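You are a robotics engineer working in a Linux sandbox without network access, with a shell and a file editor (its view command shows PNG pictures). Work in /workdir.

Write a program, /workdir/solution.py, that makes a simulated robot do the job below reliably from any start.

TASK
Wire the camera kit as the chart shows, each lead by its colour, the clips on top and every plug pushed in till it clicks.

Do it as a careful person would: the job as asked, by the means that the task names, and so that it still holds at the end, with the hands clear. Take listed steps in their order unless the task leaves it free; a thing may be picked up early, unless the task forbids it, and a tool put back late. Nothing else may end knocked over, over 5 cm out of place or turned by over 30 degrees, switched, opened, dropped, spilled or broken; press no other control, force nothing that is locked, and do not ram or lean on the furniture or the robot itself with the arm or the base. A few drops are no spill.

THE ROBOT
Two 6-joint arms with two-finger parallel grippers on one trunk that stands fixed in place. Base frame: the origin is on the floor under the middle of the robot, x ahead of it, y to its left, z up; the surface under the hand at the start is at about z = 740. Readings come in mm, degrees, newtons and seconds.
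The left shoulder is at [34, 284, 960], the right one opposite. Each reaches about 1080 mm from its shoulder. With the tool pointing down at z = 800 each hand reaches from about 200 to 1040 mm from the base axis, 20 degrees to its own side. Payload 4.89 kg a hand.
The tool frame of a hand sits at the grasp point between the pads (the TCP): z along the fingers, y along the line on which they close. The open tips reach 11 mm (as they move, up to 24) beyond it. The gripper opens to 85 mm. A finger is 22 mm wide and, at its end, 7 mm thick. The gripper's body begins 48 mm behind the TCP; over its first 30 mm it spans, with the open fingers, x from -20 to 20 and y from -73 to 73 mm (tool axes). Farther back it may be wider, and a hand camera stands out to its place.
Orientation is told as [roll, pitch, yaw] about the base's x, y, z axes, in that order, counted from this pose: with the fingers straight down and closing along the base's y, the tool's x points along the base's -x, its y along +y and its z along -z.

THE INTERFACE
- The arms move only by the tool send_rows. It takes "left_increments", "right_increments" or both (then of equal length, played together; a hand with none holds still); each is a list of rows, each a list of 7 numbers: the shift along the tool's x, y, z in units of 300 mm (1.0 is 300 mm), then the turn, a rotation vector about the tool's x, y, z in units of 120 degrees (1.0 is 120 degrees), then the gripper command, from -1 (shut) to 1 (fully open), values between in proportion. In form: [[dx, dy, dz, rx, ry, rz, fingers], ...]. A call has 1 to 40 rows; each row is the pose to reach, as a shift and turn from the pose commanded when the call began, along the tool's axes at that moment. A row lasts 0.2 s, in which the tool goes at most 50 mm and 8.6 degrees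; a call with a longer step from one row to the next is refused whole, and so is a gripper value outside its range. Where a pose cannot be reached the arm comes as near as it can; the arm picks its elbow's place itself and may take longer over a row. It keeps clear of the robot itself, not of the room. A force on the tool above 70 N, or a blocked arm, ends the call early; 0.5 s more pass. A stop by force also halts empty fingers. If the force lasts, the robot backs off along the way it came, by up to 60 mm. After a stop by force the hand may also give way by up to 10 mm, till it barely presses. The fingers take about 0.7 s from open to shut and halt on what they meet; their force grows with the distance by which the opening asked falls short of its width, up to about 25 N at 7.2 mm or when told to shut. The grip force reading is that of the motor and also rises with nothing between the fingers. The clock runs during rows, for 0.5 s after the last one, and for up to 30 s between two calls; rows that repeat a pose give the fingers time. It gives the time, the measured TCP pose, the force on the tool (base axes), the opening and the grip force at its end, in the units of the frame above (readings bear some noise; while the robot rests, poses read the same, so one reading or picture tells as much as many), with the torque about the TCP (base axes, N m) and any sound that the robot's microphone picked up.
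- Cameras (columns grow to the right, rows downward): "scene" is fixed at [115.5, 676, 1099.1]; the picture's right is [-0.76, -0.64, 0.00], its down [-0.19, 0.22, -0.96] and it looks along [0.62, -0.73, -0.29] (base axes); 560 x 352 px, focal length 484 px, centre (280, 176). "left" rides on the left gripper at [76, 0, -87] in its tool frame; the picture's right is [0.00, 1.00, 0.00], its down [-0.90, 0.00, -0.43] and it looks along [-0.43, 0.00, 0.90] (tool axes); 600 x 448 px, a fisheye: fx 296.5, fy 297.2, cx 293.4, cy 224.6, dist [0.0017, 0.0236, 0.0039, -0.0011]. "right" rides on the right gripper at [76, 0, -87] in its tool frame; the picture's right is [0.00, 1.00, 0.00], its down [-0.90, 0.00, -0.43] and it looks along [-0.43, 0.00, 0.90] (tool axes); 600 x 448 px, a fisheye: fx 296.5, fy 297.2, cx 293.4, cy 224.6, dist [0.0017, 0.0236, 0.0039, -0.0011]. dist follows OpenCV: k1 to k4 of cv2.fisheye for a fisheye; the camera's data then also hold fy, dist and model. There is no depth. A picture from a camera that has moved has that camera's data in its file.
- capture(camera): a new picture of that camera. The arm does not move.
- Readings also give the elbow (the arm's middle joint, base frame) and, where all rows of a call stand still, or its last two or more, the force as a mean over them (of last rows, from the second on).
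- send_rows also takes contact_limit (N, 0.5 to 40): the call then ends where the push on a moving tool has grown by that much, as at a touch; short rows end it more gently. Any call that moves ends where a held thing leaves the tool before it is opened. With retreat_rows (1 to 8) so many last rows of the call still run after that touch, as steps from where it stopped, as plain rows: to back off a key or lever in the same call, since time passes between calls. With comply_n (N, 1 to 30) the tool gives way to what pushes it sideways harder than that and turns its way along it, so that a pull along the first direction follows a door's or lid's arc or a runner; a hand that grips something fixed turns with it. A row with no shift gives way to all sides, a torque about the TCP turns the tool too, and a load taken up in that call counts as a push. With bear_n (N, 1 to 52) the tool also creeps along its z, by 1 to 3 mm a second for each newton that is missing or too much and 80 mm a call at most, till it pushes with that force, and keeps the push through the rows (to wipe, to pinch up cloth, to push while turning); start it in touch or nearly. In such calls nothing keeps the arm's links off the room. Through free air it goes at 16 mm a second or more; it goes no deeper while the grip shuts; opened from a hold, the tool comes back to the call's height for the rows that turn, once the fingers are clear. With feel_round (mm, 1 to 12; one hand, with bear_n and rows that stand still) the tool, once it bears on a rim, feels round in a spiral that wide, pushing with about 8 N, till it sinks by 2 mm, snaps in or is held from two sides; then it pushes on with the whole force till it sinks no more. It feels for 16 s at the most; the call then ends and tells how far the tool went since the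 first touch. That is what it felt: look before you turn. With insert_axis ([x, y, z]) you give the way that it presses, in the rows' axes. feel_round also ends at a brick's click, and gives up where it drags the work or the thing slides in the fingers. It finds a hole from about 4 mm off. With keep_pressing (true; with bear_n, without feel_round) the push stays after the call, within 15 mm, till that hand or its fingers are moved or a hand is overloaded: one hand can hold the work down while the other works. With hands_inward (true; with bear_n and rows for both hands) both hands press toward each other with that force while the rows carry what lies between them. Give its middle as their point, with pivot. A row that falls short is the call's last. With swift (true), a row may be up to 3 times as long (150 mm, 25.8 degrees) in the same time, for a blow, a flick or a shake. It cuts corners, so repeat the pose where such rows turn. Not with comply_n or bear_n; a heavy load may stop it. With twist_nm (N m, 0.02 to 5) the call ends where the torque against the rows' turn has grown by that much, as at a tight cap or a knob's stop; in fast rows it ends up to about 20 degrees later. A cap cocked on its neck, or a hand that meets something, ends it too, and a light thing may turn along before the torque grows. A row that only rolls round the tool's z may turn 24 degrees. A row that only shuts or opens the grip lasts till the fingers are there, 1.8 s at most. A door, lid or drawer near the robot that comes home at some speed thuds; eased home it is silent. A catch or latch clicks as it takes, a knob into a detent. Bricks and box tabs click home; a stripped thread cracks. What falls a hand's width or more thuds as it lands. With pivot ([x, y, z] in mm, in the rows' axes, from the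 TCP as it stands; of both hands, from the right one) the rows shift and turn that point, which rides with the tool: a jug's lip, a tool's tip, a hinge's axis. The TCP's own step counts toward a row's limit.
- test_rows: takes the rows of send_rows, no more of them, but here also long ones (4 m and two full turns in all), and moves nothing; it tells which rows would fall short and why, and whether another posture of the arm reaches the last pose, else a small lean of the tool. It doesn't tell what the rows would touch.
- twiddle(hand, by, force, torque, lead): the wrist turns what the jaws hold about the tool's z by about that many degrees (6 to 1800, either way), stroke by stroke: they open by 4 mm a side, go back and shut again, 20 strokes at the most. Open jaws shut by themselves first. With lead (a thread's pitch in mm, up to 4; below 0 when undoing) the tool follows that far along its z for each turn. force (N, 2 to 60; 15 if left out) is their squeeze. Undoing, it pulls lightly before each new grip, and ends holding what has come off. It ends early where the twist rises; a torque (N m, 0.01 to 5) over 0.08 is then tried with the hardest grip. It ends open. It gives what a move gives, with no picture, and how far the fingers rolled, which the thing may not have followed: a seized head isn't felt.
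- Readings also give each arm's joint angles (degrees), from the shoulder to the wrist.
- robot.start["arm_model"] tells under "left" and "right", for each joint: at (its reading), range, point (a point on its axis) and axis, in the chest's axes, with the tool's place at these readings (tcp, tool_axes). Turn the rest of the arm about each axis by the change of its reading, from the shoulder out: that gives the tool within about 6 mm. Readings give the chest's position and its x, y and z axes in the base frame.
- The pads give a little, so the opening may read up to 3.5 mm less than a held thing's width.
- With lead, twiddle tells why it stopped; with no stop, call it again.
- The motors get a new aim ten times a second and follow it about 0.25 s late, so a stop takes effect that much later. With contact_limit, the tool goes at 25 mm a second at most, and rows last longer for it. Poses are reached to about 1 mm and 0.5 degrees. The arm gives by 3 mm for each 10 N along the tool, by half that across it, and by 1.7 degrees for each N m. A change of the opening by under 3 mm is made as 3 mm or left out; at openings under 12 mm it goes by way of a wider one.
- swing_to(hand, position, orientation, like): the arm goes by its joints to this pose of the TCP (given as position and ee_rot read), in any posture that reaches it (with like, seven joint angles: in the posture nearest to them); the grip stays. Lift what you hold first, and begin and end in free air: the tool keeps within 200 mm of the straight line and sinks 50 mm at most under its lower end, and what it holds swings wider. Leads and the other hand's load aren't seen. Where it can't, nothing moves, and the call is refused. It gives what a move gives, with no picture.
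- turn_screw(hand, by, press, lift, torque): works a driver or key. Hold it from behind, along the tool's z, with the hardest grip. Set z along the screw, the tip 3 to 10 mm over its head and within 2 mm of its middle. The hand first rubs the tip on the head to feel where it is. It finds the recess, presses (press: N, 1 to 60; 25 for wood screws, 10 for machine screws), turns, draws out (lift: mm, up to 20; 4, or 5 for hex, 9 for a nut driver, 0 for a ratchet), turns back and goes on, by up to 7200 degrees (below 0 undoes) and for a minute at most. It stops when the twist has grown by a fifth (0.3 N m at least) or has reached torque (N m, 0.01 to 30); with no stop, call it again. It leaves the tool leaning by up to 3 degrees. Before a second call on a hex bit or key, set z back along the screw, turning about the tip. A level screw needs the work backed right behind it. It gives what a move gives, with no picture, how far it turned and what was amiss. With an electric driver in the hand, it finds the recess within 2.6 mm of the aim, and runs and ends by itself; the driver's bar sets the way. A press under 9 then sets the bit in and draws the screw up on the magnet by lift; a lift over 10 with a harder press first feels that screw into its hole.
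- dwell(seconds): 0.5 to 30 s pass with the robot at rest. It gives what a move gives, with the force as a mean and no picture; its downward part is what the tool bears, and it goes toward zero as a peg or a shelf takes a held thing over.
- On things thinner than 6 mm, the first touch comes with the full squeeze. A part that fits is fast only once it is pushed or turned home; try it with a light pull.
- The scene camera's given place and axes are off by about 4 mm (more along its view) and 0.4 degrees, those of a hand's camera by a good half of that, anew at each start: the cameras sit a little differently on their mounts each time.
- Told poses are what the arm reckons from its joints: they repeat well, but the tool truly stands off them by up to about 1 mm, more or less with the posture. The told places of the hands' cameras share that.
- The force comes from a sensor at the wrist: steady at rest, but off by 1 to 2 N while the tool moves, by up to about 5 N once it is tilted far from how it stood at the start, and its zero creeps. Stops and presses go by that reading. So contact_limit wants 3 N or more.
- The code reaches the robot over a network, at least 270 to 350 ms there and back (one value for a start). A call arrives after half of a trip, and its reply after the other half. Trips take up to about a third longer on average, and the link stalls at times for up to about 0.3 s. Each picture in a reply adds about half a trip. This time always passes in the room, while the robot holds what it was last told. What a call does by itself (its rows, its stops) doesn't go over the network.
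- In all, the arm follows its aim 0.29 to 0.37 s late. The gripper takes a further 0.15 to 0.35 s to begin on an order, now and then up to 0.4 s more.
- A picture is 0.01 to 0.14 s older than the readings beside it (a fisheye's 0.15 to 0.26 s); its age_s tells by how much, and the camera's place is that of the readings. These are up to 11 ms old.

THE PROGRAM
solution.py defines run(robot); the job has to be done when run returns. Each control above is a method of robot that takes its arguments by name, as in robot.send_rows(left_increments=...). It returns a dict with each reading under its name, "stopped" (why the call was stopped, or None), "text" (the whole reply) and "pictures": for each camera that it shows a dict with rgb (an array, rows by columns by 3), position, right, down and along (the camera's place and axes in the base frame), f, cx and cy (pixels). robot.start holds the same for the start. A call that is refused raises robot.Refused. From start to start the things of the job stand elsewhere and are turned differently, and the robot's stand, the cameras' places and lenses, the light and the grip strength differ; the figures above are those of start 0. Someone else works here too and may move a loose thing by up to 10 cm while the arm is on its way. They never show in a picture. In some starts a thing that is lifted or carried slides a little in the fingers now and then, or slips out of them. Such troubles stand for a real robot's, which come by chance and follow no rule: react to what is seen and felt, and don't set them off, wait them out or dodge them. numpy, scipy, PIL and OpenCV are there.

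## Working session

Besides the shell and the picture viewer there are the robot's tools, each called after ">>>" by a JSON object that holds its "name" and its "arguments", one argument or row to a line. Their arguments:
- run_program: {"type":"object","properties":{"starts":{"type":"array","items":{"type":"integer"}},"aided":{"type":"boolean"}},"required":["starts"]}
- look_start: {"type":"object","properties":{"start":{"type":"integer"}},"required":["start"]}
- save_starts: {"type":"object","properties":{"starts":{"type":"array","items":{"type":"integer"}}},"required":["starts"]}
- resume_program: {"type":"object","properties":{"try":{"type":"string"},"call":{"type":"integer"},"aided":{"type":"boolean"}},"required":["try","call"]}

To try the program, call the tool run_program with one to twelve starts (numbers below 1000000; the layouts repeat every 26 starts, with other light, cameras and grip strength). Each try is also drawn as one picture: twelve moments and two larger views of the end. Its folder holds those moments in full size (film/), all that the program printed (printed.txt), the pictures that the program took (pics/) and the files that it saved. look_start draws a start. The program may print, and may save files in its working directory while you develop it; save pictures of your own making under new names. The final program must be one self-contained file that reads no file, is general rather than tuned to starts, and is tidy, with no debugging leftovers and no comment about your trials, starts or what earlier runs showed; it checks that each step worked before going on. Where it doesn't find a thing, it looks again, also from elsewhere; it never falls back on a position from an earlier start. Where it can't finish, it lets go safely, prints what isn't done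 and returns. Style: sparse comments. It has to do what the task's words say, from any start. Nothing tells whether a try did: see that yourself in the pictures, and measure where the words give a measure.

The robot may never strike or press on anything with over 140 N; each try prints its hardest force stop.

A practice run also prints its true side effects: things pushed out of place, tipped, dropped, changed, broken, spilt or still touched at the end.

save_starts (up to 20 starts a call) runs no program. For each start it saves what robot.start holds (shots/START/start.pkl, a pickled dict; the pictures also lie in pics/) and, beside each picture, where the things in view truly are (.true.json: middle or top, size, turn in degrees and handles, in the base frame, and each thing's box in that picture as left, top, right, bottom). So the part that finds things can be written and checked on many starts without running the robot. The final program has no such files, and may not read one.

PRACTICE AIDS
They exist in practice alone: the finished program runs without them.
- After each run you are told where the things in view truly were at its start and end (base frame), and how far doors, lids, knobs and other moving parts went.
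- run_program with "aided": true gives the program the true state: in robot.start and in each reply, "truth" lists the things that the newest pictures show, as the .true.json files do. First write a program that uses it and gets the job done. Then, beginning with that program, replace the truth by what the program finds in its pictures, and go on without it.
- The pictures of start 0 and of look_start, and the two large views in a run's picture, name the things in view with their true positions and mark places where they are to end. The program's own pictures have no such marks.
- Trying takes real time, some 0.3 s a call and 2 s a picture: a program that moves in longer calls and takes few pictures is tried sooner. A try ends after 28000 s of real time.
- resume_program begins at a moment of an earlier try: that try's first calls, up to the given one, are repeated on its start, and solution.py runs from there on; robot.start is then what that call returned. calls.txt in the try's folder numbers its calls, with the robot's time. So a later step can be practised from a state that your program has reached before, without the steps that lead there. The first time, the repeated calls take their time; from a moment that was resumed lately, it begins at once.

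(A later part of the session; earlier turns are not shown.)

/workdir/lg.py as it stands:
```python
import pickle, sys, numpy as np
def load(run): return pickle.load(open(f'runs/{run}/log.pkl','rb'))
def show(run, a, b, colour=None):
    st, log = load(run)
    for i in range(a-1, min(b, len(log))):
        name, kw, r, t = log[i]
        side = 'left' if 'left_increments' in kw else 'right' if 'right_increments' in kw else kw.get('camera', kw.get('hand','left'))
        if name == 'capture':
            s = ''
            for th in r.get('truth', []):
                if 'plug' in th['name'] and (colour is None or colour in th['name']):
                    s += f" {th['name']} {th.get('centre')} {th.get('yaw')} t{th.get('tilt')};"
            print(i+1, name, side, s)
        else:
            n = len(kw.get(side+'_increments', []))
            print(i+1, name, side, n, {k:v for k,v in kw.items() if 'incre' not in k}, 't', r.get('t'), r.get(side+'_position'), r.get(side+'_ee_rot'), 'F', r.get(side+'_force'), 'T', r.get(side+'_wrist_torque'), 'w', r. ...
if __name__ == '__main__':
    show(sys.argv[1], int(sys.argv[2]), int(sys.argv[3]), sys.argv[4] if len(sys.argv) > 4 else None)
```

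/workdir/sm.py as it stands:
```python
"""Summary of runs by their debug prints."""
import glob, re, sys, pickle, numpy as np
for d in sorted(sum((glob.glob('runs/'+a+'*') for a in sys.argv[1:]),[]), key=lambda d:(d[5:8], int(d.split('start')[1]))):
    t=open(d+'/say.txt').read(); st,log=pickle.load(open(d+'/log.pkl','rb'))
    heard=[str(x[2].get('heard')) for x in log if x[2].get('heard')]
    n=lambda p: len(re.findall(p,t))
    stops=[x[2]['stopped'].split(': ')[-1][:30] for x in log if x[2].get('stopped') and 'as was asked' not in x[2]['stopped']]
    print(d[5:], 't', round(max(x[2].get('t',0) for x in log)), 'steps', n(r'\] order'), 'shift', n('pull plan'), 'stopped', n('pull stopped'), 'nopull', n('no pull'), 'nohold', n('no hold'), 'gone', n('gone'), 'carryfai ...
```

>>> {"name": "run_program", "arguments": {
  "starts": [28,34,54,60,53,56,39,40,41,42,43,44],
  "aided": true
}}

```text
start 28: the program ran to its end; ended at 435 s after 185 calls; force stops 0; side effects: none; picture: runs/020_start28/film.png
truly, at the start (base frame, mm): red lead middle [528.0, 233.0, 744.0]; red plug middle [671.0, 234.0, 746.0], turned -116.0 degrees; red plug middle [615.0, 119.0, 747.0], turned -116.0 degrees; yellow lead middle [582.0, 363.0, 743.0]; yellow plug middle [714.0, 419.0, 746.0], turned -94.0 degrees; yellow plug middle [705.0, 291.0, 746.0], turned -94.0 degrees; green lead middle [595.0, 157.0, 743.0]; green plug middle [737.0, 176.0, 746.0], turned -109.0 degrees; green plug middle [696.0, 55.0, 746.0], turned -109.0 degrees; blue lead middle [479.0, -130.0, 743.0]; blue plug middle [547.0, -4.0, 746.0], turned -55.0 degrees; blue plug middle [620.0, -109.0, 746.0], turned -56.0 degrees; black lead middle [462.0, -235.0, 744.0]; black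 plug middle [591.0, -177.0, 747.0], turned -90.0 degrees; black plug middle [586.0, -306.0, 746.0], turned -96.0 degrees
truly, at the end (base frame, mm): red lead middle [660.0, 236.0, 753.0]; red plug middle [768.0, 390.0, 766.0], turned -90.0 degrees; red plug middle [768.0, 95.0, 766.0], turned -91.0 degrees; yellow lead middle [652.0, 199.0, 754.0]; yellow plug middle [769.0, 285.0, 766.0], turned -90.0 degrees; yellow plug middle [768.0, 66.0, 766.0], turned -90.0 degrees; green lead middle [643.0, 99.0, 751.0]; green plug middle [769.0, 180.0, 766.0], turned -90.0 degrees; green plug middle [768.0, 8.0, 766.0], turned -90.0 degrees; blue lead middle [642.0, -85.0, 751.0]; blue plug middle [769.0, -23.0, 766.0], turned -90.0 degrees; blue plug middle [769.0, -155.0, 766.0], turned -90.0 degrees; black lead middle [657.0, -200.0, 752.0]; black plug middle [767.0, -58.0, 766.0], turned -90.0 degrees; black plug middle [767.0, -342.0, 766.0], turned -90.0 degrees
real 1130 in calls 1060 pictures 37 152

start 34: the program ran to its end; ended at 540 s after 240 calls; force stops 0; side effects: none; picture: runs/020_start34/film.png
truly, at the start (base frame, mm): red lead middle [662.0, 49.0, 747.0]; red plug middle [799.0, 109.0, 746.0], turned -100.0 degrees; red plug middle [776.0, -17.0, 746.0], turned -100.0 degrees; yellow lead middle [523.0, 125.0, 744.0]; yellow plug middle [621.0, 245.0, 746.0], turned -60.0 degrees; yellow plug middle [654.0, 116.0, 746.0], turned -62.0 degrees; green lead middle [558.0, -12.0, 743.0]; green plug middle [665.0, 40.0, 747.0], turned -101.0 degrees; green plug middle [703.0, -72.0, 746.0], turned -89.0 degrees; blue lead middle [660.0, -245.0, 744.0]; blue plug middle [751.0, -135.0, 746.0], turned -66.0 degrees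; blue plug middle [803.0, -252.0, 746.0], turned -66.0 degrees; black lead middle [596.0, -312.0, 743.0]; black plug middle [715.0, -235.0, 746.0], turned -84.0 degrees; black plug middle [728.0, -363.0, 746.0], turned -84.0 degrees
truly, at the end (base frame, mm): red lead middle [711.0, 186.0, 751.0]; red plug middle [818.0, 340.0, 766.0], turned -90.0 degrees; red plug middle [818.0, 45.0, 766.0], turned -91.0 degrees; yellow lead middle [699.0, 118.0, 753.0]; yellow plug middle [819.0, 235.0, 766.0], turned -90.0 degrees; yellow plug middle [818.0, 16.0, 766.0], turned -90.0 degrees; green lead middle [694.0, 57.0, 752.0]; green plug middle [818.0, 130.0, 766.0], turned -90.0 degrees; green plug middle [819.0, -42.0, 766.0], turned -90.0 degrees; blue lead middle [691.0, -135.0, 751.0]; blue plug middle [818.0, -73.0, 766.0], turned -90.0 degrees; blue plug middle [819.0, -205.0, 766.0], turned -90.0 degrees; black lead middle [707.0, -250.0, 753.0]; black plug middle [817.0, -108.0, 766.0], turned -90.0 degrees; black plug middle [817.0, -392.0, 766.0], turned -90.0 degrees
real 1395 in calls 1297 pictures 50 172

start 54: the program ran to its end; ended at 473 s after 200 calls; force stops 0; side effects: none; picture: runs/020_start54/film.png
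truly, at the start (base frame, mm): red lead middle [528.0, 233.0, 744.0]; red plug middle [671.0, 234.0, 746.0], turned -116.0 degrees; red plug middle [615.0, 119.0, 747.0], turned -116.0 degrees; yellow lead middle [582.0, 363.0, 743.0]; yellow plug middle [714.0, 419.0, 746.0], turned -94.0 degrees; yellow plug middle [705.0, 291.0, 746.0], turned -94.0 degrees; green lead middle [595.0, 157.0, 743.0]; green plug middle [737.0, 176.0, 746.0], turned -109.0 degrees; green plug middle [696.0, 55.0, 746.0], turned -109.0 degrees; blue lead middle [479.0, -130.0, 743.0]; blue plug middle [547.0, -4.0, 746.0], turned -55.0 degrees; blue plug middle [620.0, -109.0, 746.0], turned -56.0 degrees; black lead middle [462.0, -235.0, 744.0]; black plug middle [591.0, -177.0, 747.0], turned -90.0 degrees; black plug middle [586.0, -306.0, 746.0], turned -96.0 degrees
truly, at the end (base frame, mm): red lead middle [660.0, 236.0, 753.0]; red plug middle [769.0, 390.0, 766.0], turned -90.0 degrees; red plug middle [768.0, 95.0, 766.0], turned -91.0 degrees; yellow lead middle [652.0, 199.0, 754.0]; yellow plug middle [769.0, 285.0, 766.0], turned -90.0 degrees; yellow plug middle [769.0, 66.0, 766.0], turned -90.0 degrees; green lead middle [643.0, 98.0, 751.0]; green plug middle [769.0, 180.0, 766.0], turned -90.0 degrees; green plug middle [769.0, 8.0, 766.0], turned -90.0 degrees; blue lead middle [642.0, -86.0, 751.0]; blue plug middle [769.0, -23.0, 766.0], turned -90.0 degrees; blue plug middle [769.0, -155.0, 766.0], turned -90.0 degrees; black lead middle [657.0, -200.0, 752.0]; black plug middle [767.0, -58.0, 766.0], turned -90.0 degrees; black plug middle [767.0, -342.0, 766.0], turned -90.0 degrees
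real 1211 in calls 1140 pictures 39 145

start 60: the program ran to its end; ended at 533 s after 229 calls; force stops 0; side effects: none; picture: runs/020_start60/film.png
truly, at the start (base frame, mm): red lead middle [662.0, 49.0, 747.0]; red plug middle [799.0, 109.0, 746.0], turned -100.0 degrees; red plug middle [776.0, -17.0, 746.0], turned -100.0 degrees; yellow lead middle [523.0, 125.0, 744.0]; yellow plug middle [621.0, 245.0, 746.0], turned -60.0 degrees; yellow plug middle [654.0, 116.0, 746.0], turned -62.0 degrees; green lead middle [558.0, -12.0, 743.0]; green plug middle [665.0, 40.0, 747.0], turned -101.0 degrees; green plug middle [703.0, -72.0, 746.0], turned -89.0 degrees; blue lead middle [660.0, -245.0, 744.0]; blue plug middle [751.0, -135.0, 746.0], turned -66.0 degrees; blue plug middle [803.0, -252.0, 746.0], turned -66.0 degrees; black lead middle [596.0, -312.0, 743.0]; black plug middle [715.0, -235.0, 746.0], turned -84.0 degrees; black plug middle [728.0, -363.0, 746.0], turned -84.0 degrees
truly, at the end (base frame, mm): red lead middle [712.0, 184.0, 751.0]; red plug middle [818.0, 340.0, 766.0], turned -90.0 degrees; red plug middle [819.0, 45.0, 766.0], turned -91.0 degrees; yellow lead middle [698.0, 124.0, 753.0]; yellow plug middle [818.0, 235.0, 766.0], turned -90.0 degrees; yellow plug middle [819.0, 16.0, 766.0], turned -90.0 degrees; green lead middle [693.0, 41.0, 751.0]; green plug middle [819.0, 130.0, 766.0], turned -90.0 degrees; green plug middle [818.0, -42.0, 766.0], turned -90.0 degrees; blue lead middle [692.0, -135.0, 751.0]; blue plug middle [819.0, -73.0, 766.0], turned -90.0 degrees; blue plug middle [819.0, -205.0, 766.0], turned -90.0 degrees; black lead middle [707.0, -250.0, 752.0]; black plug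 middle [817.0, -108.0, 766.0], turned -90.0 degrees; black plug middle [817.0, -392.0, 766.0], turned -90.0 degrees
real 1349 in calls 1242 pictures 50 182

start 53: the program ran to its end; ended at 457 s after 198 calls; force stops 0; side effects: none; picture: runs/020_start53/film.png
truly, at the start (base frame, mm): red lead middle [535.0, 192.0, 744.0]; red plug middle [646.0, 285.0, 747.0], turned -76.0 degrees; red plug middle [674.0, 154.0, 746.0], turned -79.0 degrees; yellow lead middle [610.0, 435.0, 743.0]; yellow plug middle [746.0, 479.0, 746.0], turned -99.0 degrees; yellow plug middle [726.0, 352.0, 746.0], turned -99.0 degrees; green lead middle [595.0, 193.0, 744.0]; green plug middle [738.0, 176.0, 746.0], turned -125.0 degrees; green plug middle [666.0, 69.0, 747.0], turned -122.0 degrees; blue lead middle [562.0, -20.0, 744.0]; blue plug middle [699.0, -23.0, 746.0], turned -121.0 degrees; blue plug middle [643.0, -149.0, 746.0], turned -124.0 degrees; black lead middle [505.0, -150.0, 743.0]; black plug middle [602.0, -27.0, 746.0], turned -54.0 degrees; black plug middle [643.0, -192.0, 746.0], turned -81.0 degrees
truly, at the end (base frame, mm): red lead middle [662.0, 329.0, 753.0]; red plug middle [769.0, 490.0, 766.0], turned -90.0 degrees; red plug middle [769.0, 195.0, 766.0], turned -90.0 degrees; yellow lead middle [650.0, 294.0, 751.0]; yellow plug middle [769.0, 385.0, 766.0], turned -90.0 degrees; yellow plug middle [768.0, 166.0, 766.0], turned -90.0 degrees; green lead middle [644.0, 202.0, 752.0]; green plug middle [768.0, 280.0, 766.0], turned -90.0 degrees; green plug middle [768.0, 108.0, 766.0], turned -91.0 degrees; blue lead middle [641.0, 12.0, 752.0]; blue plug middle [768.0, 77.0, 766.0], turned -90.0 degrees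; blue plug middle [769.0, -55.0, 766.0], turned -90.0 degrees; black lead middle [657.0, -100.0, 751.0]; black plug middle [767.0, 42.0, 766.0], turned -90.0 degrees; black plug middle [767.0, -242.0, 766.0], turned -90.0 degrees
real 1208 in calls 1140 pictures 39 150

start 56: the program ran to its end; ended at 510 s after 228 calls; force stops 0; side effects: none; picture: runs/020_start56/film.png
truly, at the start (base frame, mm): red lead middle [668.0, 51.0, 744.0]; red plug middle [789.0, 128.0, 746.0], turned -84.0 degrees; red plug middle [802.0, 0.0, 746.0], turned -84.0 degrees; yellow lead middle [570.0, 165.0, 743.0]; yellow plug middle [673.0, 265.0, 746.0], turned -72.0 degrees; yellow plug middle [712.0, 143.0, 746.0], turned -72.0 degrees; green lead middle [579.0, -55.0, 743.0]; green plug middle [689.0, 36.0, 746.0], turned -77.0 degrees; green plug middle [718.0, -89.0, 746.0], turned -77.0 degrees; blue lead middle [656.0, -184.0, 743.0]; blue plug middle [792.0, -141.0, 746.0], turned -99.0 degrees; blue plug middle [772.0, -268.0, 746.0], turned -99.0 degrees; black lead middle [542.0, -213.0, 744.0]; black plug middle [684.0, -219.0, 746.0], turned -119.0 degrees; black plug middle [621.0, -330.0, 746.0], turned -119.0 degrees
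truly, at the end (base frame, mm): red lead middle [718.0, 170.0, 754.0]; red plug middle [818.0, 340.0, 766.0], turned -89.0 degrees; red plug middle [818.0, 45.0, 766.0], turned -91.0 degrees; yellow lead middle [697.0, 132.0, 753.0]; yellow plug middle [819.0, 235.0, 766.0], turned -90.0 degrees; yellow plug middle [819.0, 16.0, 766.0], turned -90.0 degrees; green lead middle [693.0, 41.0, 751.0]; green plug middle [818.0, 130.0, 766.0], turned -90.0 degrees; green plug middle [818.0, -42.0, 766.0], turned -90.0 degrees; blue lead middle [727.0, -115.0, 756.0]; blue plug middle [818.0, -73.0, 766.0], turned -90.0 degrees; blue plug middle [818.0, -205.0, 766.0], turned -92.0 degrees; black lead middle [707.0, -245.0, 753.0]; black plug middle [817.0, -108.0, 767.0], turned -90.0 degrees; black plug middle [817.0, -392.0, 766.0], turned -90.0 degrees
real 1322 in calls 1236 pictures 45 165

start 39: the program ran to its end; ended at 473 s after 198 calls; force stops 0; side effects: none; picture: runs/020_start39/film.png
truly, at the start (base frame, mm): red lead middle [568.0, 215.0, 744.0]; red plug middle [714.0, 250.0, 746.0], turned -103.0 degrees; red plug middle [665.0, 102.0, 747.0], turned -114.0 degrees; yellow lead middle [642.0, 477.0, 743.0]; yellow plug middle [785.0, 463.0, 746.0], turned -122.0 degrees; yellow plug middle [717.0, 354.0, 746.0], turned -122.0 degrees; green lead middle [659.0, 87.0, 743.0]; green plug middle [801.0, 89.0, 746.0], turned -116.0 degrees; green plug middle [747.0, -27.0, 746.0], turned -116.0 degrees; blue lead middle [597.0, -138.0, 743.0]; blue plug middle [722.0, -68.0, 746.0], turned -87.0 degrees; blue plug middle [728.0, -196.0, 746.0], turned -87.0 degrees; black lead middle [536.0, -296.0, 743.0]; black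 plug middle [669.0, -248.0, 746.0], turned -97.0 degrees; black plug middle [654.0, -375.0, 746.0], turned -97.0 degrees
truly, at the end (base frame, mm): red lead middle [709.0, 242.0, 752.0]; red plug middle [819.0, 390.0, 766.0], turned -90.0 degrees; red plug middle [818.0, 96.0, 766.0], turned -92.0 degrees; yellow lead middle [697.0, 178.0, 753.0]; yellow plug middle [819.0, 285.0, 766.0], turned -90.0 degrees; yellow plug middle [819.0, 66.0, 766.0], turned -90.0 degrees; green lead middle [693.0, 97.0, 751.0]; green plug middle [819.0, 180.0, 766.0], turned -90.0 degrees; green plug middle [819.0, 8.0, 766.0], turned -90.0 degrees; blue lead middle [692.0, -85.0, 750.0]; blue plug middle [819.0, -23.0, 766.0], turned -90.0 degrees; blue plug middle [819.0, -155.0, 766.0], turned -90.0 degrees; black lead middle [707.0, -200.0, 752.0]; black plug middle [817.0, -58.0, 766.0], turned -90.0 degrees; black plug middle [817.0, -342.0, 766.0], turned -90.0 degrees
real 1180 in calls 1112 pictures 39 147

start 40: the program ran to its end; ended at 456 s after 188 calls; force stops 0; side effects: none; picture: runs/020_start40/film.png
truly, at the start (base frame, mm): red lead middle [638.0, 27.0, 743.0]; red plug middle [755.0, 111.0, 746.0], turned -81.0 degrees; red plug middle [775.0, -16.0, 746.0], turned -81.0 degrees; yellow lead middle [651.0, 247.0, 743.0]; yellow plug middle [741.0, 358.0, 746.0], turned -66.0 degrees; yellow plug middle [794.0, 241.0, 746.0], turned -66.0 degrees; green lead middle [636.0, -196.0, 745.0]; green plug middle [733.0, -91.0, 747.0], turned -69.0 degrees; green plug middle [781.0, -213.0, 746.0], turned -73.0 degrees; blue lead middle [652.0, -199.0, 744.0]; blue plug middle [781.0, -144.0, 746.0], turned -93.0 degrees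; blue plug middle [776.0, -274.0, 746.0], turned -90.0 degrees; black lead middle [530.0, -393.0, 743.0]; black plug middle [652.0, -323.0, 746.0], turned -87.0 degrees; black plug middle [659.0, -451.0, 746.0], turned -87.0 degrees
truly, at the end (base frame, mm): red lead middle [711.0, 184.0, 751.0]; red plug middle [819.0, 340.0, 766.0], turned -90.0 degrees; red plug middle [818.0, 45.0, 766.0], turned -91.0 degrees; yellow lead middle [702.0, 147.0, 752.0]; yellow plug middle [819.0, 235.0, 766.0], turned -90.0 degrees; yellow plug middle [819.0, 16.0, 766.0], turned -90.0 degrees; green lead middle [708.0, 1.0, 755.0]; green plug middle [819.0, 130.0, 766.0], turned -90.0 degrees; green plug middle [819.0, -42.0, 766.0], turned -90.0 degrees; blue lead middle [711.0, -87.0, 751.0]; blue plug middle [819.0, -73.0, 766.0], turned -90.0 degrees; blue plug middle [819.0, -205.0, 766.0], turned -90.0 degrees; black lead middle [707.0, -250.0, 752.0]; black plug middle [817.0, -108.0, 766.0], turned -90.0 degrees; black plug middle [817.0, -392.0, 766.0], turned -90.0 degrees
real 1206 in calls 1137 pictures 37 144

start 41: the program ran to its end; ended at 664 s after 303 calls; force stops 0; side effects: none; picture: runs/020_start41/film.png
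truly, at the start (base frame, mm): red lead middle [534.0, 100.0, 744.0]; red plug middle [624.0, 220.0, 747.0], turned -57.0 degrees; red plug middle [668.0, 105.0, 747.0], turned -60.0 degrees; yellow lead middle [577.0, 261.0, 743.0]; yellow plug middle [662.0, 367.0, 746.0], turned -70.0 degrees; yellow plug middle [728.0, 254.0, 746.0], turned -66.0 degrees; green lead middle [598.0, 110.0, 745.0]; green plug middle [742.0, 132.0, 746.0], turned -102.0 degrees; green plug middle [701.0, 18.0, 747.0], turned -106.0 degrees; blue lead middle [654.0, 66.0, 743.0]; blue plug middle [798.0, 61.0, 746.0], turned -119.0 degrees; blue plug middle [734.0, -51.0, 746.0], turned -114.0 degrees; black lead middle [708.0, -314.0, 743.0]; black plug middle [825.0, -234.0, 746.0], turned -83.0 degrees; black plug middle [841.0, -361.0, 746.0], turned -83.0 degrees
truly, at the end (base frame, mm): red lead middle [709.0, 293.0, 753.0]; red plug middle [818.0, 440.0, 766.0], turned -90.0 degrees; red plug middle [818.0, 145.0, 766.0], turned -90.0 degrees; yellow lead middle [697.0, 227.0, 750.0]; yellow plug middle [819.0, 335.0, 766.0], turned -90.0 degrees; yellow plug middle [818.0, 116.0, 766.0], turned -90.0 degrees; green lead middle [696.0, 153.0, 756.0]; green plug middle [818.0, 230.0, 766.0], turned -91.0 degrees; green plug middle [817.0, 58.0, 766.0], turned -90.0 degrees; blue lead middle [691.0, -43.0, 751.0]; blue plug middle [819.0, 27.0, 766.0], turned -90.0 degrees; blue plug middle [819.0, -105.0, 766.0], turned -90.0 degrees; black lead middle [707.0, -148.0, 752.0]; black plug middle [817.0, -8.0, 766.0], turned -90.0 degrees; black plug middle [817.0, -292.0, 766.0], turned -90.0 degrees
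real 1686 in calls 1590 pictures 57 177

start 42: the program ran to its end; ended at 495 s after 200 calls; force stops 0; side effects: none; picture: runs/020_start42/film.png
truly, at the start (base frame, mm): red lead middle [541.0, 53.0, 743.0]; red plug middle [683.0, 50.0, 746.0], turned -117.0 degrees; red plug middle [626.0, -63.0, 746.0], turned -117.0 degrees; yellow lead middle [617.0, 212.0, 743.0]; yellow plug middle [727.0, 304.0, 746.0], turned -76.0 degrees; yellow plug middle [757.0, 179.0, 746.0], turned -76.0 degrees; green lead middle [610.0, 32.0, 744.0]; green plug middle [740.0, 60.0, 746.0], turned -112.0 degrees; green plug middle [720.0, -80.0, 746.0], turned -111.0 degrees; blue lead middle [650.0, -189.0, 743.0]; blue plug middle [793.0, -202.0, 746.0], turned -122.0 degrees; blue plug middle [726.0, -311.0, 746.0], turned -122.0 degrees; black lead middle [573.0, -478.0, 743.0]; black plug middle [666.0, -372.0, 746.0], turned -68.0 degrees; black plug middle [714.0, -491.0, 746.0], turned -68.0 degrees
truly, at the end (base frame, mm): red lead middle [710.0, 134.0, 754.0]; red plug middle [818.0, 290.0, 766.0], turned -90.0 degrees; red plug middle [818.0, -5.0, 766.0], turned -91.0 degrees; yellow lead middle [708.0, 102.0, 755.0]; yellow plug middle [818.0, 185.0, 766.0], turned -90.0 degrees; yellow plug middle [818.0, -34.0, 766.0], turned -90.0 degrees; green lead middle [710.0, 45.0, 752.0]; green plug middle [817.0, 81.0, 766.0], turned -94.0 degrees; green plug middle [817.0, -91.0, 766.0], turned -94.0 degrees; blue lead middle [692.0, -185.0, 751.0]; blue plug middle [818.0, -123.0, 766.0], turned -90.0 degrees; blue plug middle [819.0, -255.0, 766.0], turned -90.0 degrees; black lead middle [707.0, -300.0, 752.0]; black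 plug middle [817.0, -158.0, 766.0], turned -90.0 degrees; black plug middle [817.0, -442.0, 766.0], turned -90.0 degrees
real 1289 in calls 1207 pictures 39 135

start 43: the program ran to its end; ended at 548 s after 231 calls; force stops 0; side effects: none; picture: runs/020_start43/film.png
truly, at the start (base frame, mm): red lead middle [584.0, 157.0, 743.0]; red plug middle [727.0, 169.0, 746.0], turned -112.0 degrees; red plug middle [680.0, 50.0, 746.0], turned -112.0 degrees; yellow lead middle [643.0, 325.0, 743.0]; yellow plug middle [748.0, 422.0, 746.0], turned -74.0 degrees; yellow plug middle [784.0, 300.0, 746.0], turned -74.0 degrees; green lead middle [656.0, 115.0, 743.0]; green plug middle [799.0, 135.0, 746.0], turned -110.0 degrees; green plug middle [756.0, 15.0, 746.0], turned -110.0 degrees; blue lead middle [572.0, -155.0, 743.0]; blue plug middle [700.0, -82.0, 746.0], turned -88.0 degrees; blue plug middle [699.0, -223.0, 751.0], turned -89.0 degrees; black lead middle [635.0, -262.0, 744.0]; black plug middle [775.0, -271.0, 746.0], turned -120.0 degrees; black plug middle [712.0, -382.0, 746.0], turned -121.0 degrees
truly, at the end (base frame, mm): red lead middle [712.0, 229.0, 753.0]; red plug middle [819.0, 390.0, 766.0], turned -90.0 degrees; red plug middle [819.0, 95.0, 766.0], turned -90.0 degrees; yellow lead middle [700.0, 195.0, 751.0]; yellow plug middle [818.0, 285.0, 766.0], turned -90.0 degrees; yellow plug middle [818.0, 66.0, 766.0], turned -91.0 degrees; green lead middle [694.0, 103.0, 751.0]; green plug middle [818.0, 180.0, 766.0], turned -90.0 degrees; green plug middle [819.0, 8.0, 766.0], turned -90.0 degrees; blue lead middle [698.0, -86.0, 750.0]; blue plug middle [818.0, -23.0, 766.0], turned -90.0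 degrees; blue plug middle [819.0, -155.0, 766.0], turned -90.0 degrees; black lead middle [708.0, -199.0, 754.0]; black plug middle [817.0, -58.0, 766.0], turned -90.0 degrees; black plug middle [817.0, -342.0, 766.0], turned -90.0 degrees
real 1390 in calls 1308 pictures 47 178

start 44: the program ran to its end; ended at 451 s after 200 calls; force stops 0; side effects: none; picture: runs/020_start44/film.png
truly, at the start (base frame, mm): red lead middle [586.0, 72.0, 743.0]; red plug middle [693.0, 167.0, 746.0], turned -75.0 degrees; red plug middle [726.0, 44.0, 746.0], turned -75.0 degrees; yellow lead middle [565.0, 157.0, 744.0]; yellow plug middle [698.0, 211.0, 746.0], turned -94.0 degrees; yellow plug middle [688.0, 84.0, 746.0], turned -94.0 degrees; green lead middle [592.0, -135.0, 744.0]; green plug middle [678.0, -17.0, 746.0], turned -61.0 degrees; green plug middle [732.0, -132.0, 746.0], turned -63.0 degrees; blue lead middle [566.0, -210.0, 743.0]; blue plug middle [644.0, -90.0, 746.0], turned -56.0 degrees; blue plug middle [709.0, -200.0, 746.0], turned -59.0 degrees; black lead middle [514.0, -362.0, 743.0]; black plug middle [623.0, -271.0, 746.0], turned -76.0 degrees; black plug middle [651.0, -396.0, 746.0], turned -77.0 degrees
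truly, at the end (base frame, mm): red lead middle [710.0, 135.0, 754.0]; red plug middle [818.0, 290.0, 766.0], turned -90.0 degrees; red plug middle [818.0, -5.0, 766.0], turned -90.0 degrees; yellow lead middle [703.0, 99.0, 753.0]; yellow plug middle [819.0, 185.0, 766.0], turned -90.0 degrees; yellow plug middle [818.0, -34.0, 766.0], turned -90.0 degrees; green lead middle [693.0, -3.0, 753.0]; green plug middle [819.0, 80.0, 766.0], turned -90.0 degrees; green plug middle [818.0, -92.0, 766.0], turned -90.0 degrees; blue lead middle [691.0, -192.0, 751.0]; blue plug middle [818.0, -123.0, 766.0], turned -90.0 degrees; blue plug middle [818.0, -255.0, 766.0], turned -90.0 degrees; black lead middle [707.0, -300.0, 752.0]; black plug middle [817.0, -158.0, 766.0], turned -90.0 degrees; black plug middle [817.0, -442.0, 766.0], turned -90.0 degrees
real 1172 in calls 1105 pictures 41 153
```

```bash
cd /workdir; cp -r src old/src_v5_020; python3 sm.py 020; grep -v "\] order" runs/020_start41/say.txt | cut -c1-190 | grep -v "^\[[0-9]*\]     " | head -120
```

```text
020_start28 t 435 steps 10 shift 0 stopped 0 nopull 0 nohold 0 gone 0 carryfail 0 looks 10 first 10 retry 0 tilt 0 press 0 heard {'snap': 10}  
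020_start34 t 540 steps 14 shift 3 stopped 0 nopull 1 nohold 0 gone 0 carryfail 0 looks 10 first 10 retry 0 tilt 0 press 0 heard {'snap': 10}  
020_start39 t 473 steps 11 shift 1 stopped 0 nopull 0 nohold 0 gone 0 carryfail 0 looks 10 first 10 retry 0 tilt 0 press 0 heard {'snap': 10}  
020_start40 t 456 steps 10 shift 0 stopped 0 nopull 0 nohold 0 gone 0 carryfail 0 looks 10 first 10 retry 0 tilt 0 press 0 heard {'snap': 10}  
020_start41 t 664 steps 17 shift 6 stopped 0 nopull 0 nohold 2 gone 0 carryfail 0 looks 11 first 11 retry 2 tilt 3 press 0 heard {'snap': 10}  
020_start42 t 495 steps 11 shift 0 stopped 0 nopull 0 nohold 0 gone 0 carryfail 1 looks 10 first 10 retry 0 tilt 1 press 0 heard {'snap': 10}  
020_start43 t 548 steps 13 shift 3 stopped 0 nopull 0 nohold 1 gone 0 carryfail 0 looks 10 first 10 retry 0 tilt 1 press 0 heard {'snap': 10}  
020_start44 t 451 steps 11 shift 0 stopped 0 nopull 0 nohold 0 gone 0 carryfail 0 looks 12 first 10 retry 0 tilt 0 press 0 heard {'snap': 10}  
020_start53 t 457 steps 11 shift 1 stopped 0 nopull 0 nohold 0 gone 0 carryfail 0 looks 10 first 10 retry 0 tilt 0 press 0 heard {'snap': 10}  
020_start54 t 472 steps 11 shift 1 stopped 0 nopull 0 nohold 0 gone 0 carryfail 0 looks 10 first 10 retry 0 tilt 0 press 0 heard {'snap': 10}  
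020_start56 t 510 steps 13 shift 2 stopped 0 nopull 0 nohold 0 gone 0 carryfail 0 looks 11 first 10 retry 0 tilt 0 press 0 heard {'snap': 10}  
020_start60 t 532 steps 15 shift 2 stopped 0 nopull 3 nohold 0 gone 0 carryfail 0 looks 10 first 10 retry 0 tilt 0 press 0 heard {'snap': 10}  
[9] green 0 [([-93.0, -12.0], -11, 0.89), ([-136.0, -125.0], -16, 0.86)]
[11]   close TILL [-93.7 -11. ] -13 0.9 [0. 0.] ('left', 0, False, -5.0)
[15]   take -0.7 14.1
[17]   nose moved [-0. -0.  0.] dip 0.1 match 0.66 socket [-2.7 -0.1  0. ] 1.0 green True 14.1
[19]   in 0 1.1 6.6 [-3.1 -0.3 -2. ] []
[20]   home 0 [13.9 -0.3 -0.2] [-19.4   2.1   1.4] ['snap']
[26] green 0 [([-131.0, -123.0], -34, 0.87)]
[28]   close port 4 [-130.5 -122.3] -34 0.9 [0. 0.] ('left', 0, False, -5.0)
[32]   take -0.8 14.1
[34]   nose moved [ 0.1  0.2 -0.2] dip -0.4 match 0.83 socket [-3.2  1.   0. ] 0.94 green True 14.1
[36]   in 0 1.1 5.6 [-6.2  0.8 -3. ] []
[37]   home 0 [14.2 -0.1 -0.2] [-18.2   0.7  -1.1] ['snap']
[43] yellow 0 [([-106.0, 106.0], 29, 0.87), ([-174.0, 221.0], 20, 0.84)]
[45]   close YARD [-174.3  221.5] 21 0.87 [0. 0.] ('left', 0, False, -5.0)
[49]   take -0.4 14.1
[51]   nose moved [-0.6  0.2 -0.3] dip -0.6 match 0.76 socket [-2.6  0.9  0. ] 1.0 yellow True 14.1
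[53]   in 0 1.1 6.8 [-3.3  0.4 -2.8] []
[54]   home 0 [14.3 -0.1 -0.2] [-19.6   1.6   2. ] ['snap']
[60] yellow 0 [([-94.0, 82.0], 30, 0.81)]
[62]   close port 2 [-92.2  82. ] 29 0.84 [ 66. 138.] None
[62]   pull plan yellow [-98.  79.] 29 [ 29. -51.] back 7 turn -29 raised True clutter 11 cost 1.12 85
[66]   take 11.7 2.7
[66]   no hold 11.7 2.7
[71] yellow 1 [([-88.0, 70.0], 22, 0.87)]
[73]   close port 2 [-87.1  71.9] 26 0.86 [ 31. 170.] None
[73]   pull plan yellow [-87.  72.] 26 [ 24. -48.] back 0 turn -26 raised True clutter 0 cost 1.01 130
[76]   take 5.3 14.1
[84] yellow 2 [([-64.0, 22.0], -5, 0.86)]
[86]   close port 2 [-61.   23.6] -2 0.87 [0. 0.] ('left', 0, False, -5.0)
[90]   take -0.5 14.1
[92]   nose moved [-0.5  0.2 -0.2] dip -0.4 match 0.81 socket [-2.9  1.   0. ] 1.0 yellow True 14.1
[94]   in 0 1.1 7.1 [-3.5 -0.2 -0.9] []
[95]   home 0 [13.8 -0.3 -0.3] [-23.    2.2   2.3] ['snap']
[101] red 0 [([-169.0, -42.0], 31, 0.89), ([-129.0, 6.0], 7, 0.87)]
[103]   close DOOR [-128.1    7.1] 8 0.89 [  0. 143.] ('left', 0, True, -5.0)
[106]   take 5.1 14.1
[108]   nose moved [-0.8 -0.1  0.5] dip 2.8 match 0.7 socket [-2.2  1.8  0. ] 1.0 red True 14.1
[110]   in 0 1.1 5.9 [-6.4  0.3 -2.9] []
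[111]   home 0 [14.4 -0.2 -0.5] [-20.6   1.    0.9] ['snap']
[117] red 0 [([-97.0, -66.0], -59, 0.88)]
[119]   close port 1 [-95.6 -65. ] -60 0.89 [ 63. 247.] None
[119]   pull plan red [-96. -65.] -60 [36. 78.] back 0 turn 60 raised True clutter 1 cost 1.42 113
[123]   take 10.5 1.7
[123]   no hold 10.5 1.7
[128] red 1 [([-92.0, -58.0], -55, 0.88)]
[130]   close port 1 [-90.5 -57.8] -55 0.88 [ 59. 210.] None
[130]   pull plan red [-82. -70.] -55 [36. 84.] back -15 turn 55 raised True clutter 32 cost 2.82 91
[133]   take 5.5 14.7
[135]   snag 7 [ 1.  -2.4 -2.5] [-67. -38.  53.]
[136]   snag 0 [ 0.3 -2.5 -2. ] [-64. -31.  47.]
[143] red 2 [([-92.0, -46.0], -55, 0.86)]
[145]   close port 1 [-91.4 -44.5] -52 0.85 [ 1. 20.] ('left', 0, True, -5.0)
[148]   take 5.5 14.5
[150]   nose moved [-3.6 -0.2  0.4] dip 0.8 match 0.82 socket [-2.6  0.9  0. ] 1.0 red True 14.1
[152]   in 0 1.1 5.3 [-6.2  1.5  0.6] []
[153]   home 0 [ 5.3 -0.1  0.8] [-2.3 -0.3 -0.4] []
[156]   in 0 3.4 5.1 [-1.2 -0.2 -0.9] []
[157]   home 0 [ 5.  -0.6  2.9] [-0.9  0.1 -0.6] []
[160]   in 0 -1.3 7.8 [-2.6 -1.1 -4.6] []
[161]   home 0 [12.  -0.1 -4.1] [-1.6 -0.3 -3.7] []
[163]   home -3.5 [14.5 -0.3 -3.3] [-19.4   1.9  -5.9] []
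[165]   home 3.5 [14.4 -0.4 -4.3] [-5.4 -0.5 -3.8] []
[167]   home -6 [15.1 -0.4 -3.2] [-18.4   1.8  -0.5] []
[175] red 3 [([-80.0, 26.0], -26, 0.89)]
[177]   close port 1 [-78.6  26.6] -27 0.9 [0. 0.] ('left', 0, False, -5.0)
[181]   take -0.6 14.1
[183]   nose moved [0.1 0.2 0.4] dip 2.1 match 0.81 socket [-2.5  1.1  0. ] 1.0 red True 14.1
[185]   in 0 1.1 6.7 [-3.4 -0.7 -1.5] []
[186]   home 0 [13.7  0.1 -0.5] [-22.1  -0.7   1.3] ['snap']
[194] blue 0 [([-103.0, -192.0], -26, 0.9), ([-42.0, -74.0], -31, 0.81)]
[196]   close RECORDER [-101.6 -192.6] -24 0.88 [0. 0.] ('left', 0, False, -5.0)
[200]   take -0.9 14.1
[202]   nose moved [ 0.5  0.1 -0.2] dip -0.4 match 0.83 socket [-3.5  0.8  0. ] 0.98 blue True 14.1
[204]   in 0 1.1 6.9 [-3.6  0.3 -2.4] []
[205]   home 0 [14.   0.  -0.5] [-22.3   4.7   1.6] ['snap']
[213] blue 0 [([-35.0, -77.0], 0, 0.8)]
[215]   close UPLINK [-34.9 -77.2] 0 0.81 [ 0. 60.] None
[215]   pull plan blue [-110.  -79.] 5 [-54. -42.] back 75 turn 0 raised False clutter 1 cost 2.7 136
[217]   cable [-110.  -79.] 5 1.0 1
[221]   take -0.5 3.6
[229] blue 1 [([-88.0, -114.0], 3, 0.88)]
[231]   close UPLINK [ -88.5 -114. ] 4 0.88 [0. 0.] ('left', 0, False, -5.0)
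[235]   take -0.8 14.1
[237]   nose moved [ 0.2  0.1 -0.2] dip -0.3 match 0.82 socket [-3.5 -0.9  0. ] 1.0 blue True 14.1
[239]   in 0 1.1 7.1 [-3.9  0.  -1.2] []
[240]   home 0 [14.  -0.2 -0.2] [-22.7   3.6   1.8] ['snap']
[249] black 0 [([-8.0, -379.0], 8, 0.87), ([5.0, -507.0], 6, 0.89)]
[251]   close SUPPLY [   5.9 -505.9] 8 0.95 [0. 0.] None
[251]   pull plan black [ -29. -510.] 8 [-66.  53.] back 35 turn -7 raised False clutter 0 cost 1.84 320
[253]   cable [ -29. -510.] 8 0.93 0
[257]   take 0.4 3.6
[267] black 1 [([-60.0, -459.0], 0, 0.91), ([-14.0, -381.0], -5, 0.89)]
[269]   close DC IN [ -13.1 -380.6] -4 0.93 [0. 0.] ('right', 3, False, -14.0)
[273]   take 0.2 12.8
[275]   nose moved [ 1.7 -0.  -0.3] dip 0.9 match 0.73 socket [-1.   0.2  0. ] 1.0 black False 12.8
[277]   in 0 1.1 3.6 [-0.7  0.6 -0.5] []
[278]   home 0 [10.2 -0.1  0.6] [ 0.1  1.5 -1.4] ['snap']
[283] black 0 [([-58.0, -451.0], -40, 0.87)]
[285]   close SUPPLY [ -57.1 -450.1] -41 0.91 [0. 0.] ('right', 0, False, -5.0)
[289]   take 0.0 12.8
[291]   nose moved [ 0.9 -0.1 -0.4] dip -0.8 match 0.68 socket [-2.4  1.3  0. ] 1.0 black False 12.8
[293]   in 0 1.1 3.8 [-0.6  1.   0.6] []
[294]   home 0 [ 8.8 -0.1 -0. ] [-2.3  0.6 -0.8] ['snap']
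[303] real 1686 in calls 1590 pictures 57 177
```

View /workdir/runs/020_start42/film.png

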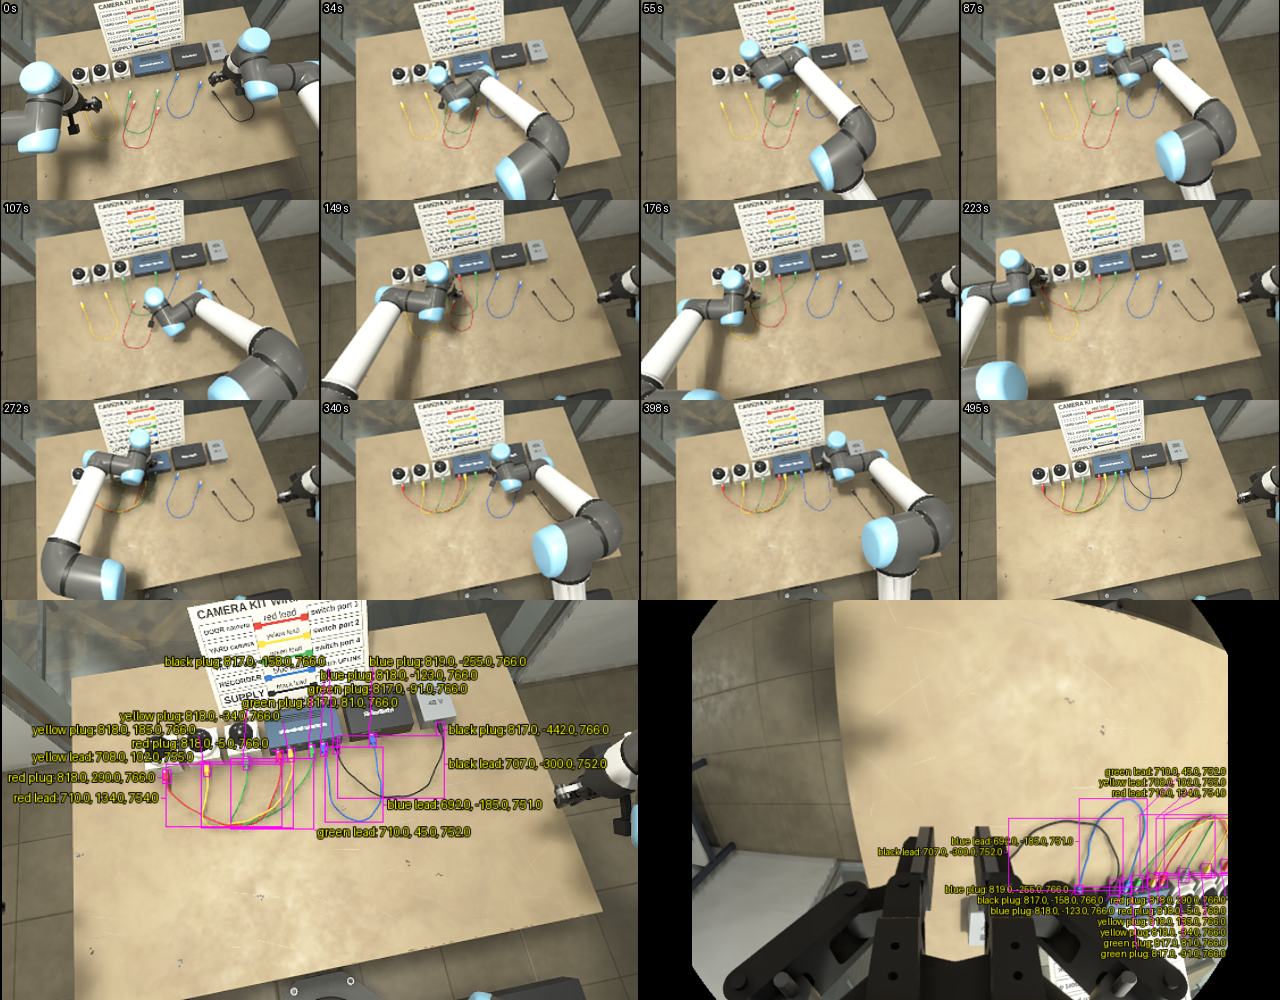

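```bash
cd /workdir && grep -v "^\[[0-9]*\]     " runs/020_start42/say.txt | cut -c1-190 | head -50; python3 lg.py 020_start41 148 168 red | cut -c1-230
```

```text
[6] order ('green', 'blue', 'black', 'red', 'yellow') {('green', 'red'): 1.1}
[9] green 0 [([-96.0, 68.0], -21, 0.89), ([-116.0, -73.0], -21, 0.86)]
[11]   close TILL [-96.4  67.2] -23 0.9 [0. 0.] ('right', 0, False, -5.0)
[15]   take -0.3 14.0
[17]   nose moved [ 0.3 -0.2 -0.1] dip -0.0 match 0.66 socket [-3.7  0.   0. ] 1.0 green True 14.0
[19]   in 0 1.1 5.8 [-6.8 -1.2 -1.7] []
[20]   home 0 [14.3  0.1 -0.6] [-18.6  -4.3   0.1] ['snap']
[24] order ('green', 'blue', 'black', 'red', 'yellow') {}
[26] green 0 [([-117.0, -73.0], -20, 0.87)]
[28]   close port 4 [-116.4  -73.2] -21 0.91 [0. 0.] ('right', 0, False, -5.0)
[32]   take -0.3 14.0
[34]   nose moved [-0.3 -0.1 -0.6] dip -1.0 match 0.79 socket [-3.2  1.1  0. ] 1.0 green True 14.0
[36]   in 0 1.1 6.8 [-3.3  0.6 -2.4] []
[37]   home 0 [13.9  0.2 -0.1] [-23.3  -1.9   3.3] ['snap']
[41] order ('red', 'blue', 'black', 'yellow') {}
[43] red 0 [([-153.0, 58.0], -25, 0.88), ([-211.0, -55.0], -26, 0.86)]
[45]   close port 1 [-210.5  -55.6] -27 0.9 [ 0. 73.] ('right', 0, True, -5.0)
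[48]   take 4.6 14.0
[50]   nose moved [-0.1 -0.3 -0.7] dip -1.4 match 0.81 socket [-3.3  0.9  0. ] 0.99 red True 14.0
[52]   in 0 1.1 6.8 [-3.7 -0.6  0.9] []
[53]   home 0 [13.9  0.2  0.6] [-21.6  -3.9   4.3] ['snap']
[57] order ('red', 'blue', 'black', 'yellow') {('green', 'red'): 0.6}
[59] red 0 [([-151.0, 59.0], -24, 0.88)]
[62]   close DOOR [-151.5   58.8] -25 0.86 [ 0. 79.] ('left', 0, True, -5.0)
[65]   take 5.3 14.0
[66]   snag 90 [ 2.3 -3.4 -2.6] [-101.  122.  137.]
[67]   snag 0 [ 2.4 -4.2 -0.8] [-80. 180.  49.]
[68]   carry failed [ 0.6 -0.1 -0.5] 14.0 None
[72] order ('red', 'blue', 'black', 'yellow') {('yellow', 'red'): 0.6}
[74] red 1 [([-126.0, 157.0], 15, 0.82)]
[76]   close DOOR [-125.7  157.1] 14 0.86 [  0. 226.] ('left', 0, True, -5.0)
[79]   take 5.3 14.0
[81]   nose moved [ 0.  -0.   0.2] dip 1.3 match 0.72 socket [-3.6  1.7  0. ] 0.99 red True 14.0
[83]   in 0 1.1 5.4 [-7.7 -0.4 -1.4] []
[84]   home 0 [14.  -0.  -0.9] [-20.8   1.1   1. ] ['snap']
[88] order ('yellow', 'blue', 'black') {}
[90] yellow 0 [([-111.0, 308.0], 12, 0.81), ([-85.0, 184.0], 16, 0.73)]
[92]   close port 2 [-80.2 184.3] 12 0.84 [0. 0.] ('left', 0, False, -5.0)
[96]   take -0.6 14.0
[98]   nose moved [-0.   0.2 -0.9] dip -1.6 match 0.78 socket [-3.1  0.9  0. ] 0.79 yellow True 14.0
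[100]   in 0 1.1 6.7 [-4.9  2.  -0.3] []
[101]   home 0 [13.5  0.1  0.1] [-22.    4.7   3.2] ['snap']
[105] order ('yellow', 'blue', 'black') {('black', 'blue'): 0.5}
[107] yellow 0 [([-57.0, 323.0], 65, 0.78)]
[109]   close YARD [-56.8 324.1] 61 0.83 [0. 0.] ('left', 0, False, -14.0)
[113]   take -0.5 14.0
[115]   nose moved [-1.7  0.  -3.1] dip -6.9 match 0.69 socket [-3.9  0.8  0. ] 0.99 yellow True 14.0
[117]   in 0 1.1 4.2 [-0.9 -0.6  0.2] []
[118]   home 0 [8.2 0.1 1.6] [-2.5  0.1  1.7] []
[120]   home -3.5 [14.8 -0.2  1.6] [-24.6   3.5   8.4] ['snap']
148 send_rows left 1 {} t 335.2 [738.4, 100.8, 770.8] [0.1, -5.0, -51.6] F [-0.3, -0.4, 0.5] T [0.07, -0.02, 0.01] w 14.5 None | None
149 send_rows left 14 {'contact_limit': np.float64(6.0)} t 341.4 [780.1, 143.4, 790.2] [-0.1, -5.1, 0.2] F [0.1, 0.2, -0.5] T [-0.02, 0.01, 0.0] w 14.1 None | None
150 capture left  red plug [818.0, 440.0, 766.0] -90.0 t90; red plug [786.0, 144.0, 771.0] -90.0 t85;
151 send_rows left 1 {} t 343.3 [788.1, 144.9, 791.4] [-0.1, -5.0, 0.2] F [-0.1, -0.1, -1.1] T [0.03, -0.05, -0.01] w 14.1 None | None
152 send_rows left 8 {'contact_limit': 10} t 345.9 [799.4, 145.1, 792.1] [0.0, -4.7, 0.2] F [-6.2, 1.5, 0.6] T [-0.05, 0.04, -0.01] w 14.1 None | None
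153 send_rows left 7 {'contact_limit': 24} t 347.9 [799.5, 145.1, 792.0] [-0.1, -4.4, 0.0] F [-2.3, -0.3, -0.4] T [-0.04, 0.05, -0.03] w 14.1 None | stopped in row 6 (left hand): the force on the tool changed by as much as was ask
154 send_rows left 2 {} t 349.3 [785.1, 145.2, 794.2] [0.2, -5.7, 0.5] F [0.5, -0.1, -0.7] T [0.02, 0.04, 0.0] w 14.1 None | None
155 send_rows left 1 {} t 350.5 [789.5, 144.8, 794.0] [0.2, -5.6, 0.5] F [-0.2, -0.2, -0.8] T [0.03, -0.04, -0.01] w 14.1 None | None
156 send_rows left 7 {'contact_limit': 10} t 353.1 [798.8, 144.6, 794.2] [-0.1, -5.7, 0.2] F [-1.2, -0.2, -0.9] T [0.03, 0.02, 0.0] w 14.1 None | stopped in row 7 (left hand): the force on the tool changed by as much as was asked;
157 send_rows left 8 {'contact_limit': 24} t 355.1 [799.1, 144.5, 793.9] [0.1, -4.8, 0.0] F [-0.9, 0.1, -0.6] T [0.0, -0.04, -0.01] w 14.1 None | stopped in row 6 (left hand): the force on the tool changed by as much as was asked;
158 send_rows left 2 {} t 356.5 [785.0, 144.9, 789.3] [0.0, -5.7, 0.3] F [0.3, 0.2, -0.6] T [0.0, 0.02, -0.01] w 14.1 None | None
159 send_rows left 1 {} t 357.7 [789.2, 145.3, 789.2] [0.0, -5.7, 0.3] F [0.2, 0.1, -0.3] T [0.01, 0.02, -0.02] w 14.1 None | None
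160 send_rows left 7 {'contact_limit': 10} t 360.1 [801.6, 145.1, 787.1] [0.0, -5.3, 0.3] F [-2.6, -1.1, -4.6] T [0.0, 0.14, -0.03] w 14.1 None | None
161 send_rows left 7 {'contact_limit': 24} t 362.5 [806.2, 144.9, 787.1] [-0.2, -4.5, 0.4] F [-1.6, -0.3, -3.7] T [-0.14, 0.07, -0.04] w 14.1 None | stopped in row 7 (left hand): the force on the tool changed by as much as was ask
162 send_rows left 1 {} t 363.7 [804.5, 144.9, 785.1] [-0.1, -9.0, 0.2] F [4.5, -1.8, -11.7] T [-0.05, 0.26, -0.08] w 14.1 None | None
163 send_rows left 5 {'contact_limit': 24} t 365.7 [807.1, 144.6, 785.6] [0.1, -8.2, 0.4] F [-19.4, 1.9, -5.9] T [-0.02, 0.43, 0.07] w 14.1 None | None
164 send_rows left 1 {} t 366.9 [809.3, 144.5, 787.8] [0.3, -2.8, 0.3] F [-1.6, -1.9, -15.0] T [0.0, -0.17, -0.02] w 14.1 None | None
165 send_rows left 4 {'contact_limit': 24} t 369.1 [809.6, 144.5, 788.2] [0.3, -2.2, 0.2] F [-5.4, -0.5, -3.8] T [0.18, -0.11, -0.02] w 14.1 None | stopped in row 4 (left hand): the force on the tool changed by as much as was aske
166 send_rows left 2 {} t 370.5 [806.0, 144.7, 784.4] [0.1, -10.3, 0.2] F [2.7, 0.0, -6.9] T [0.0, 0.23, -0.04] w 14.1 None | None
167 send_rows left 4 {'contact_limit': 24} t 372.3 [807.2, 144.4, 784.9] [0.3, -9.6, 0.3] F [-18.4, 1.8, -0.5] T [0.05, 0.42, 0.03] w 14.1 None | None
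168 send_rows left 9 {} t 375.1 [777.9, 144.6, 785.5] [0.1, -10.6, 0.3] F [0.3, 0.1, -1.4] T [0.01, -0.01, -0.02] w 14.1 None | None
```

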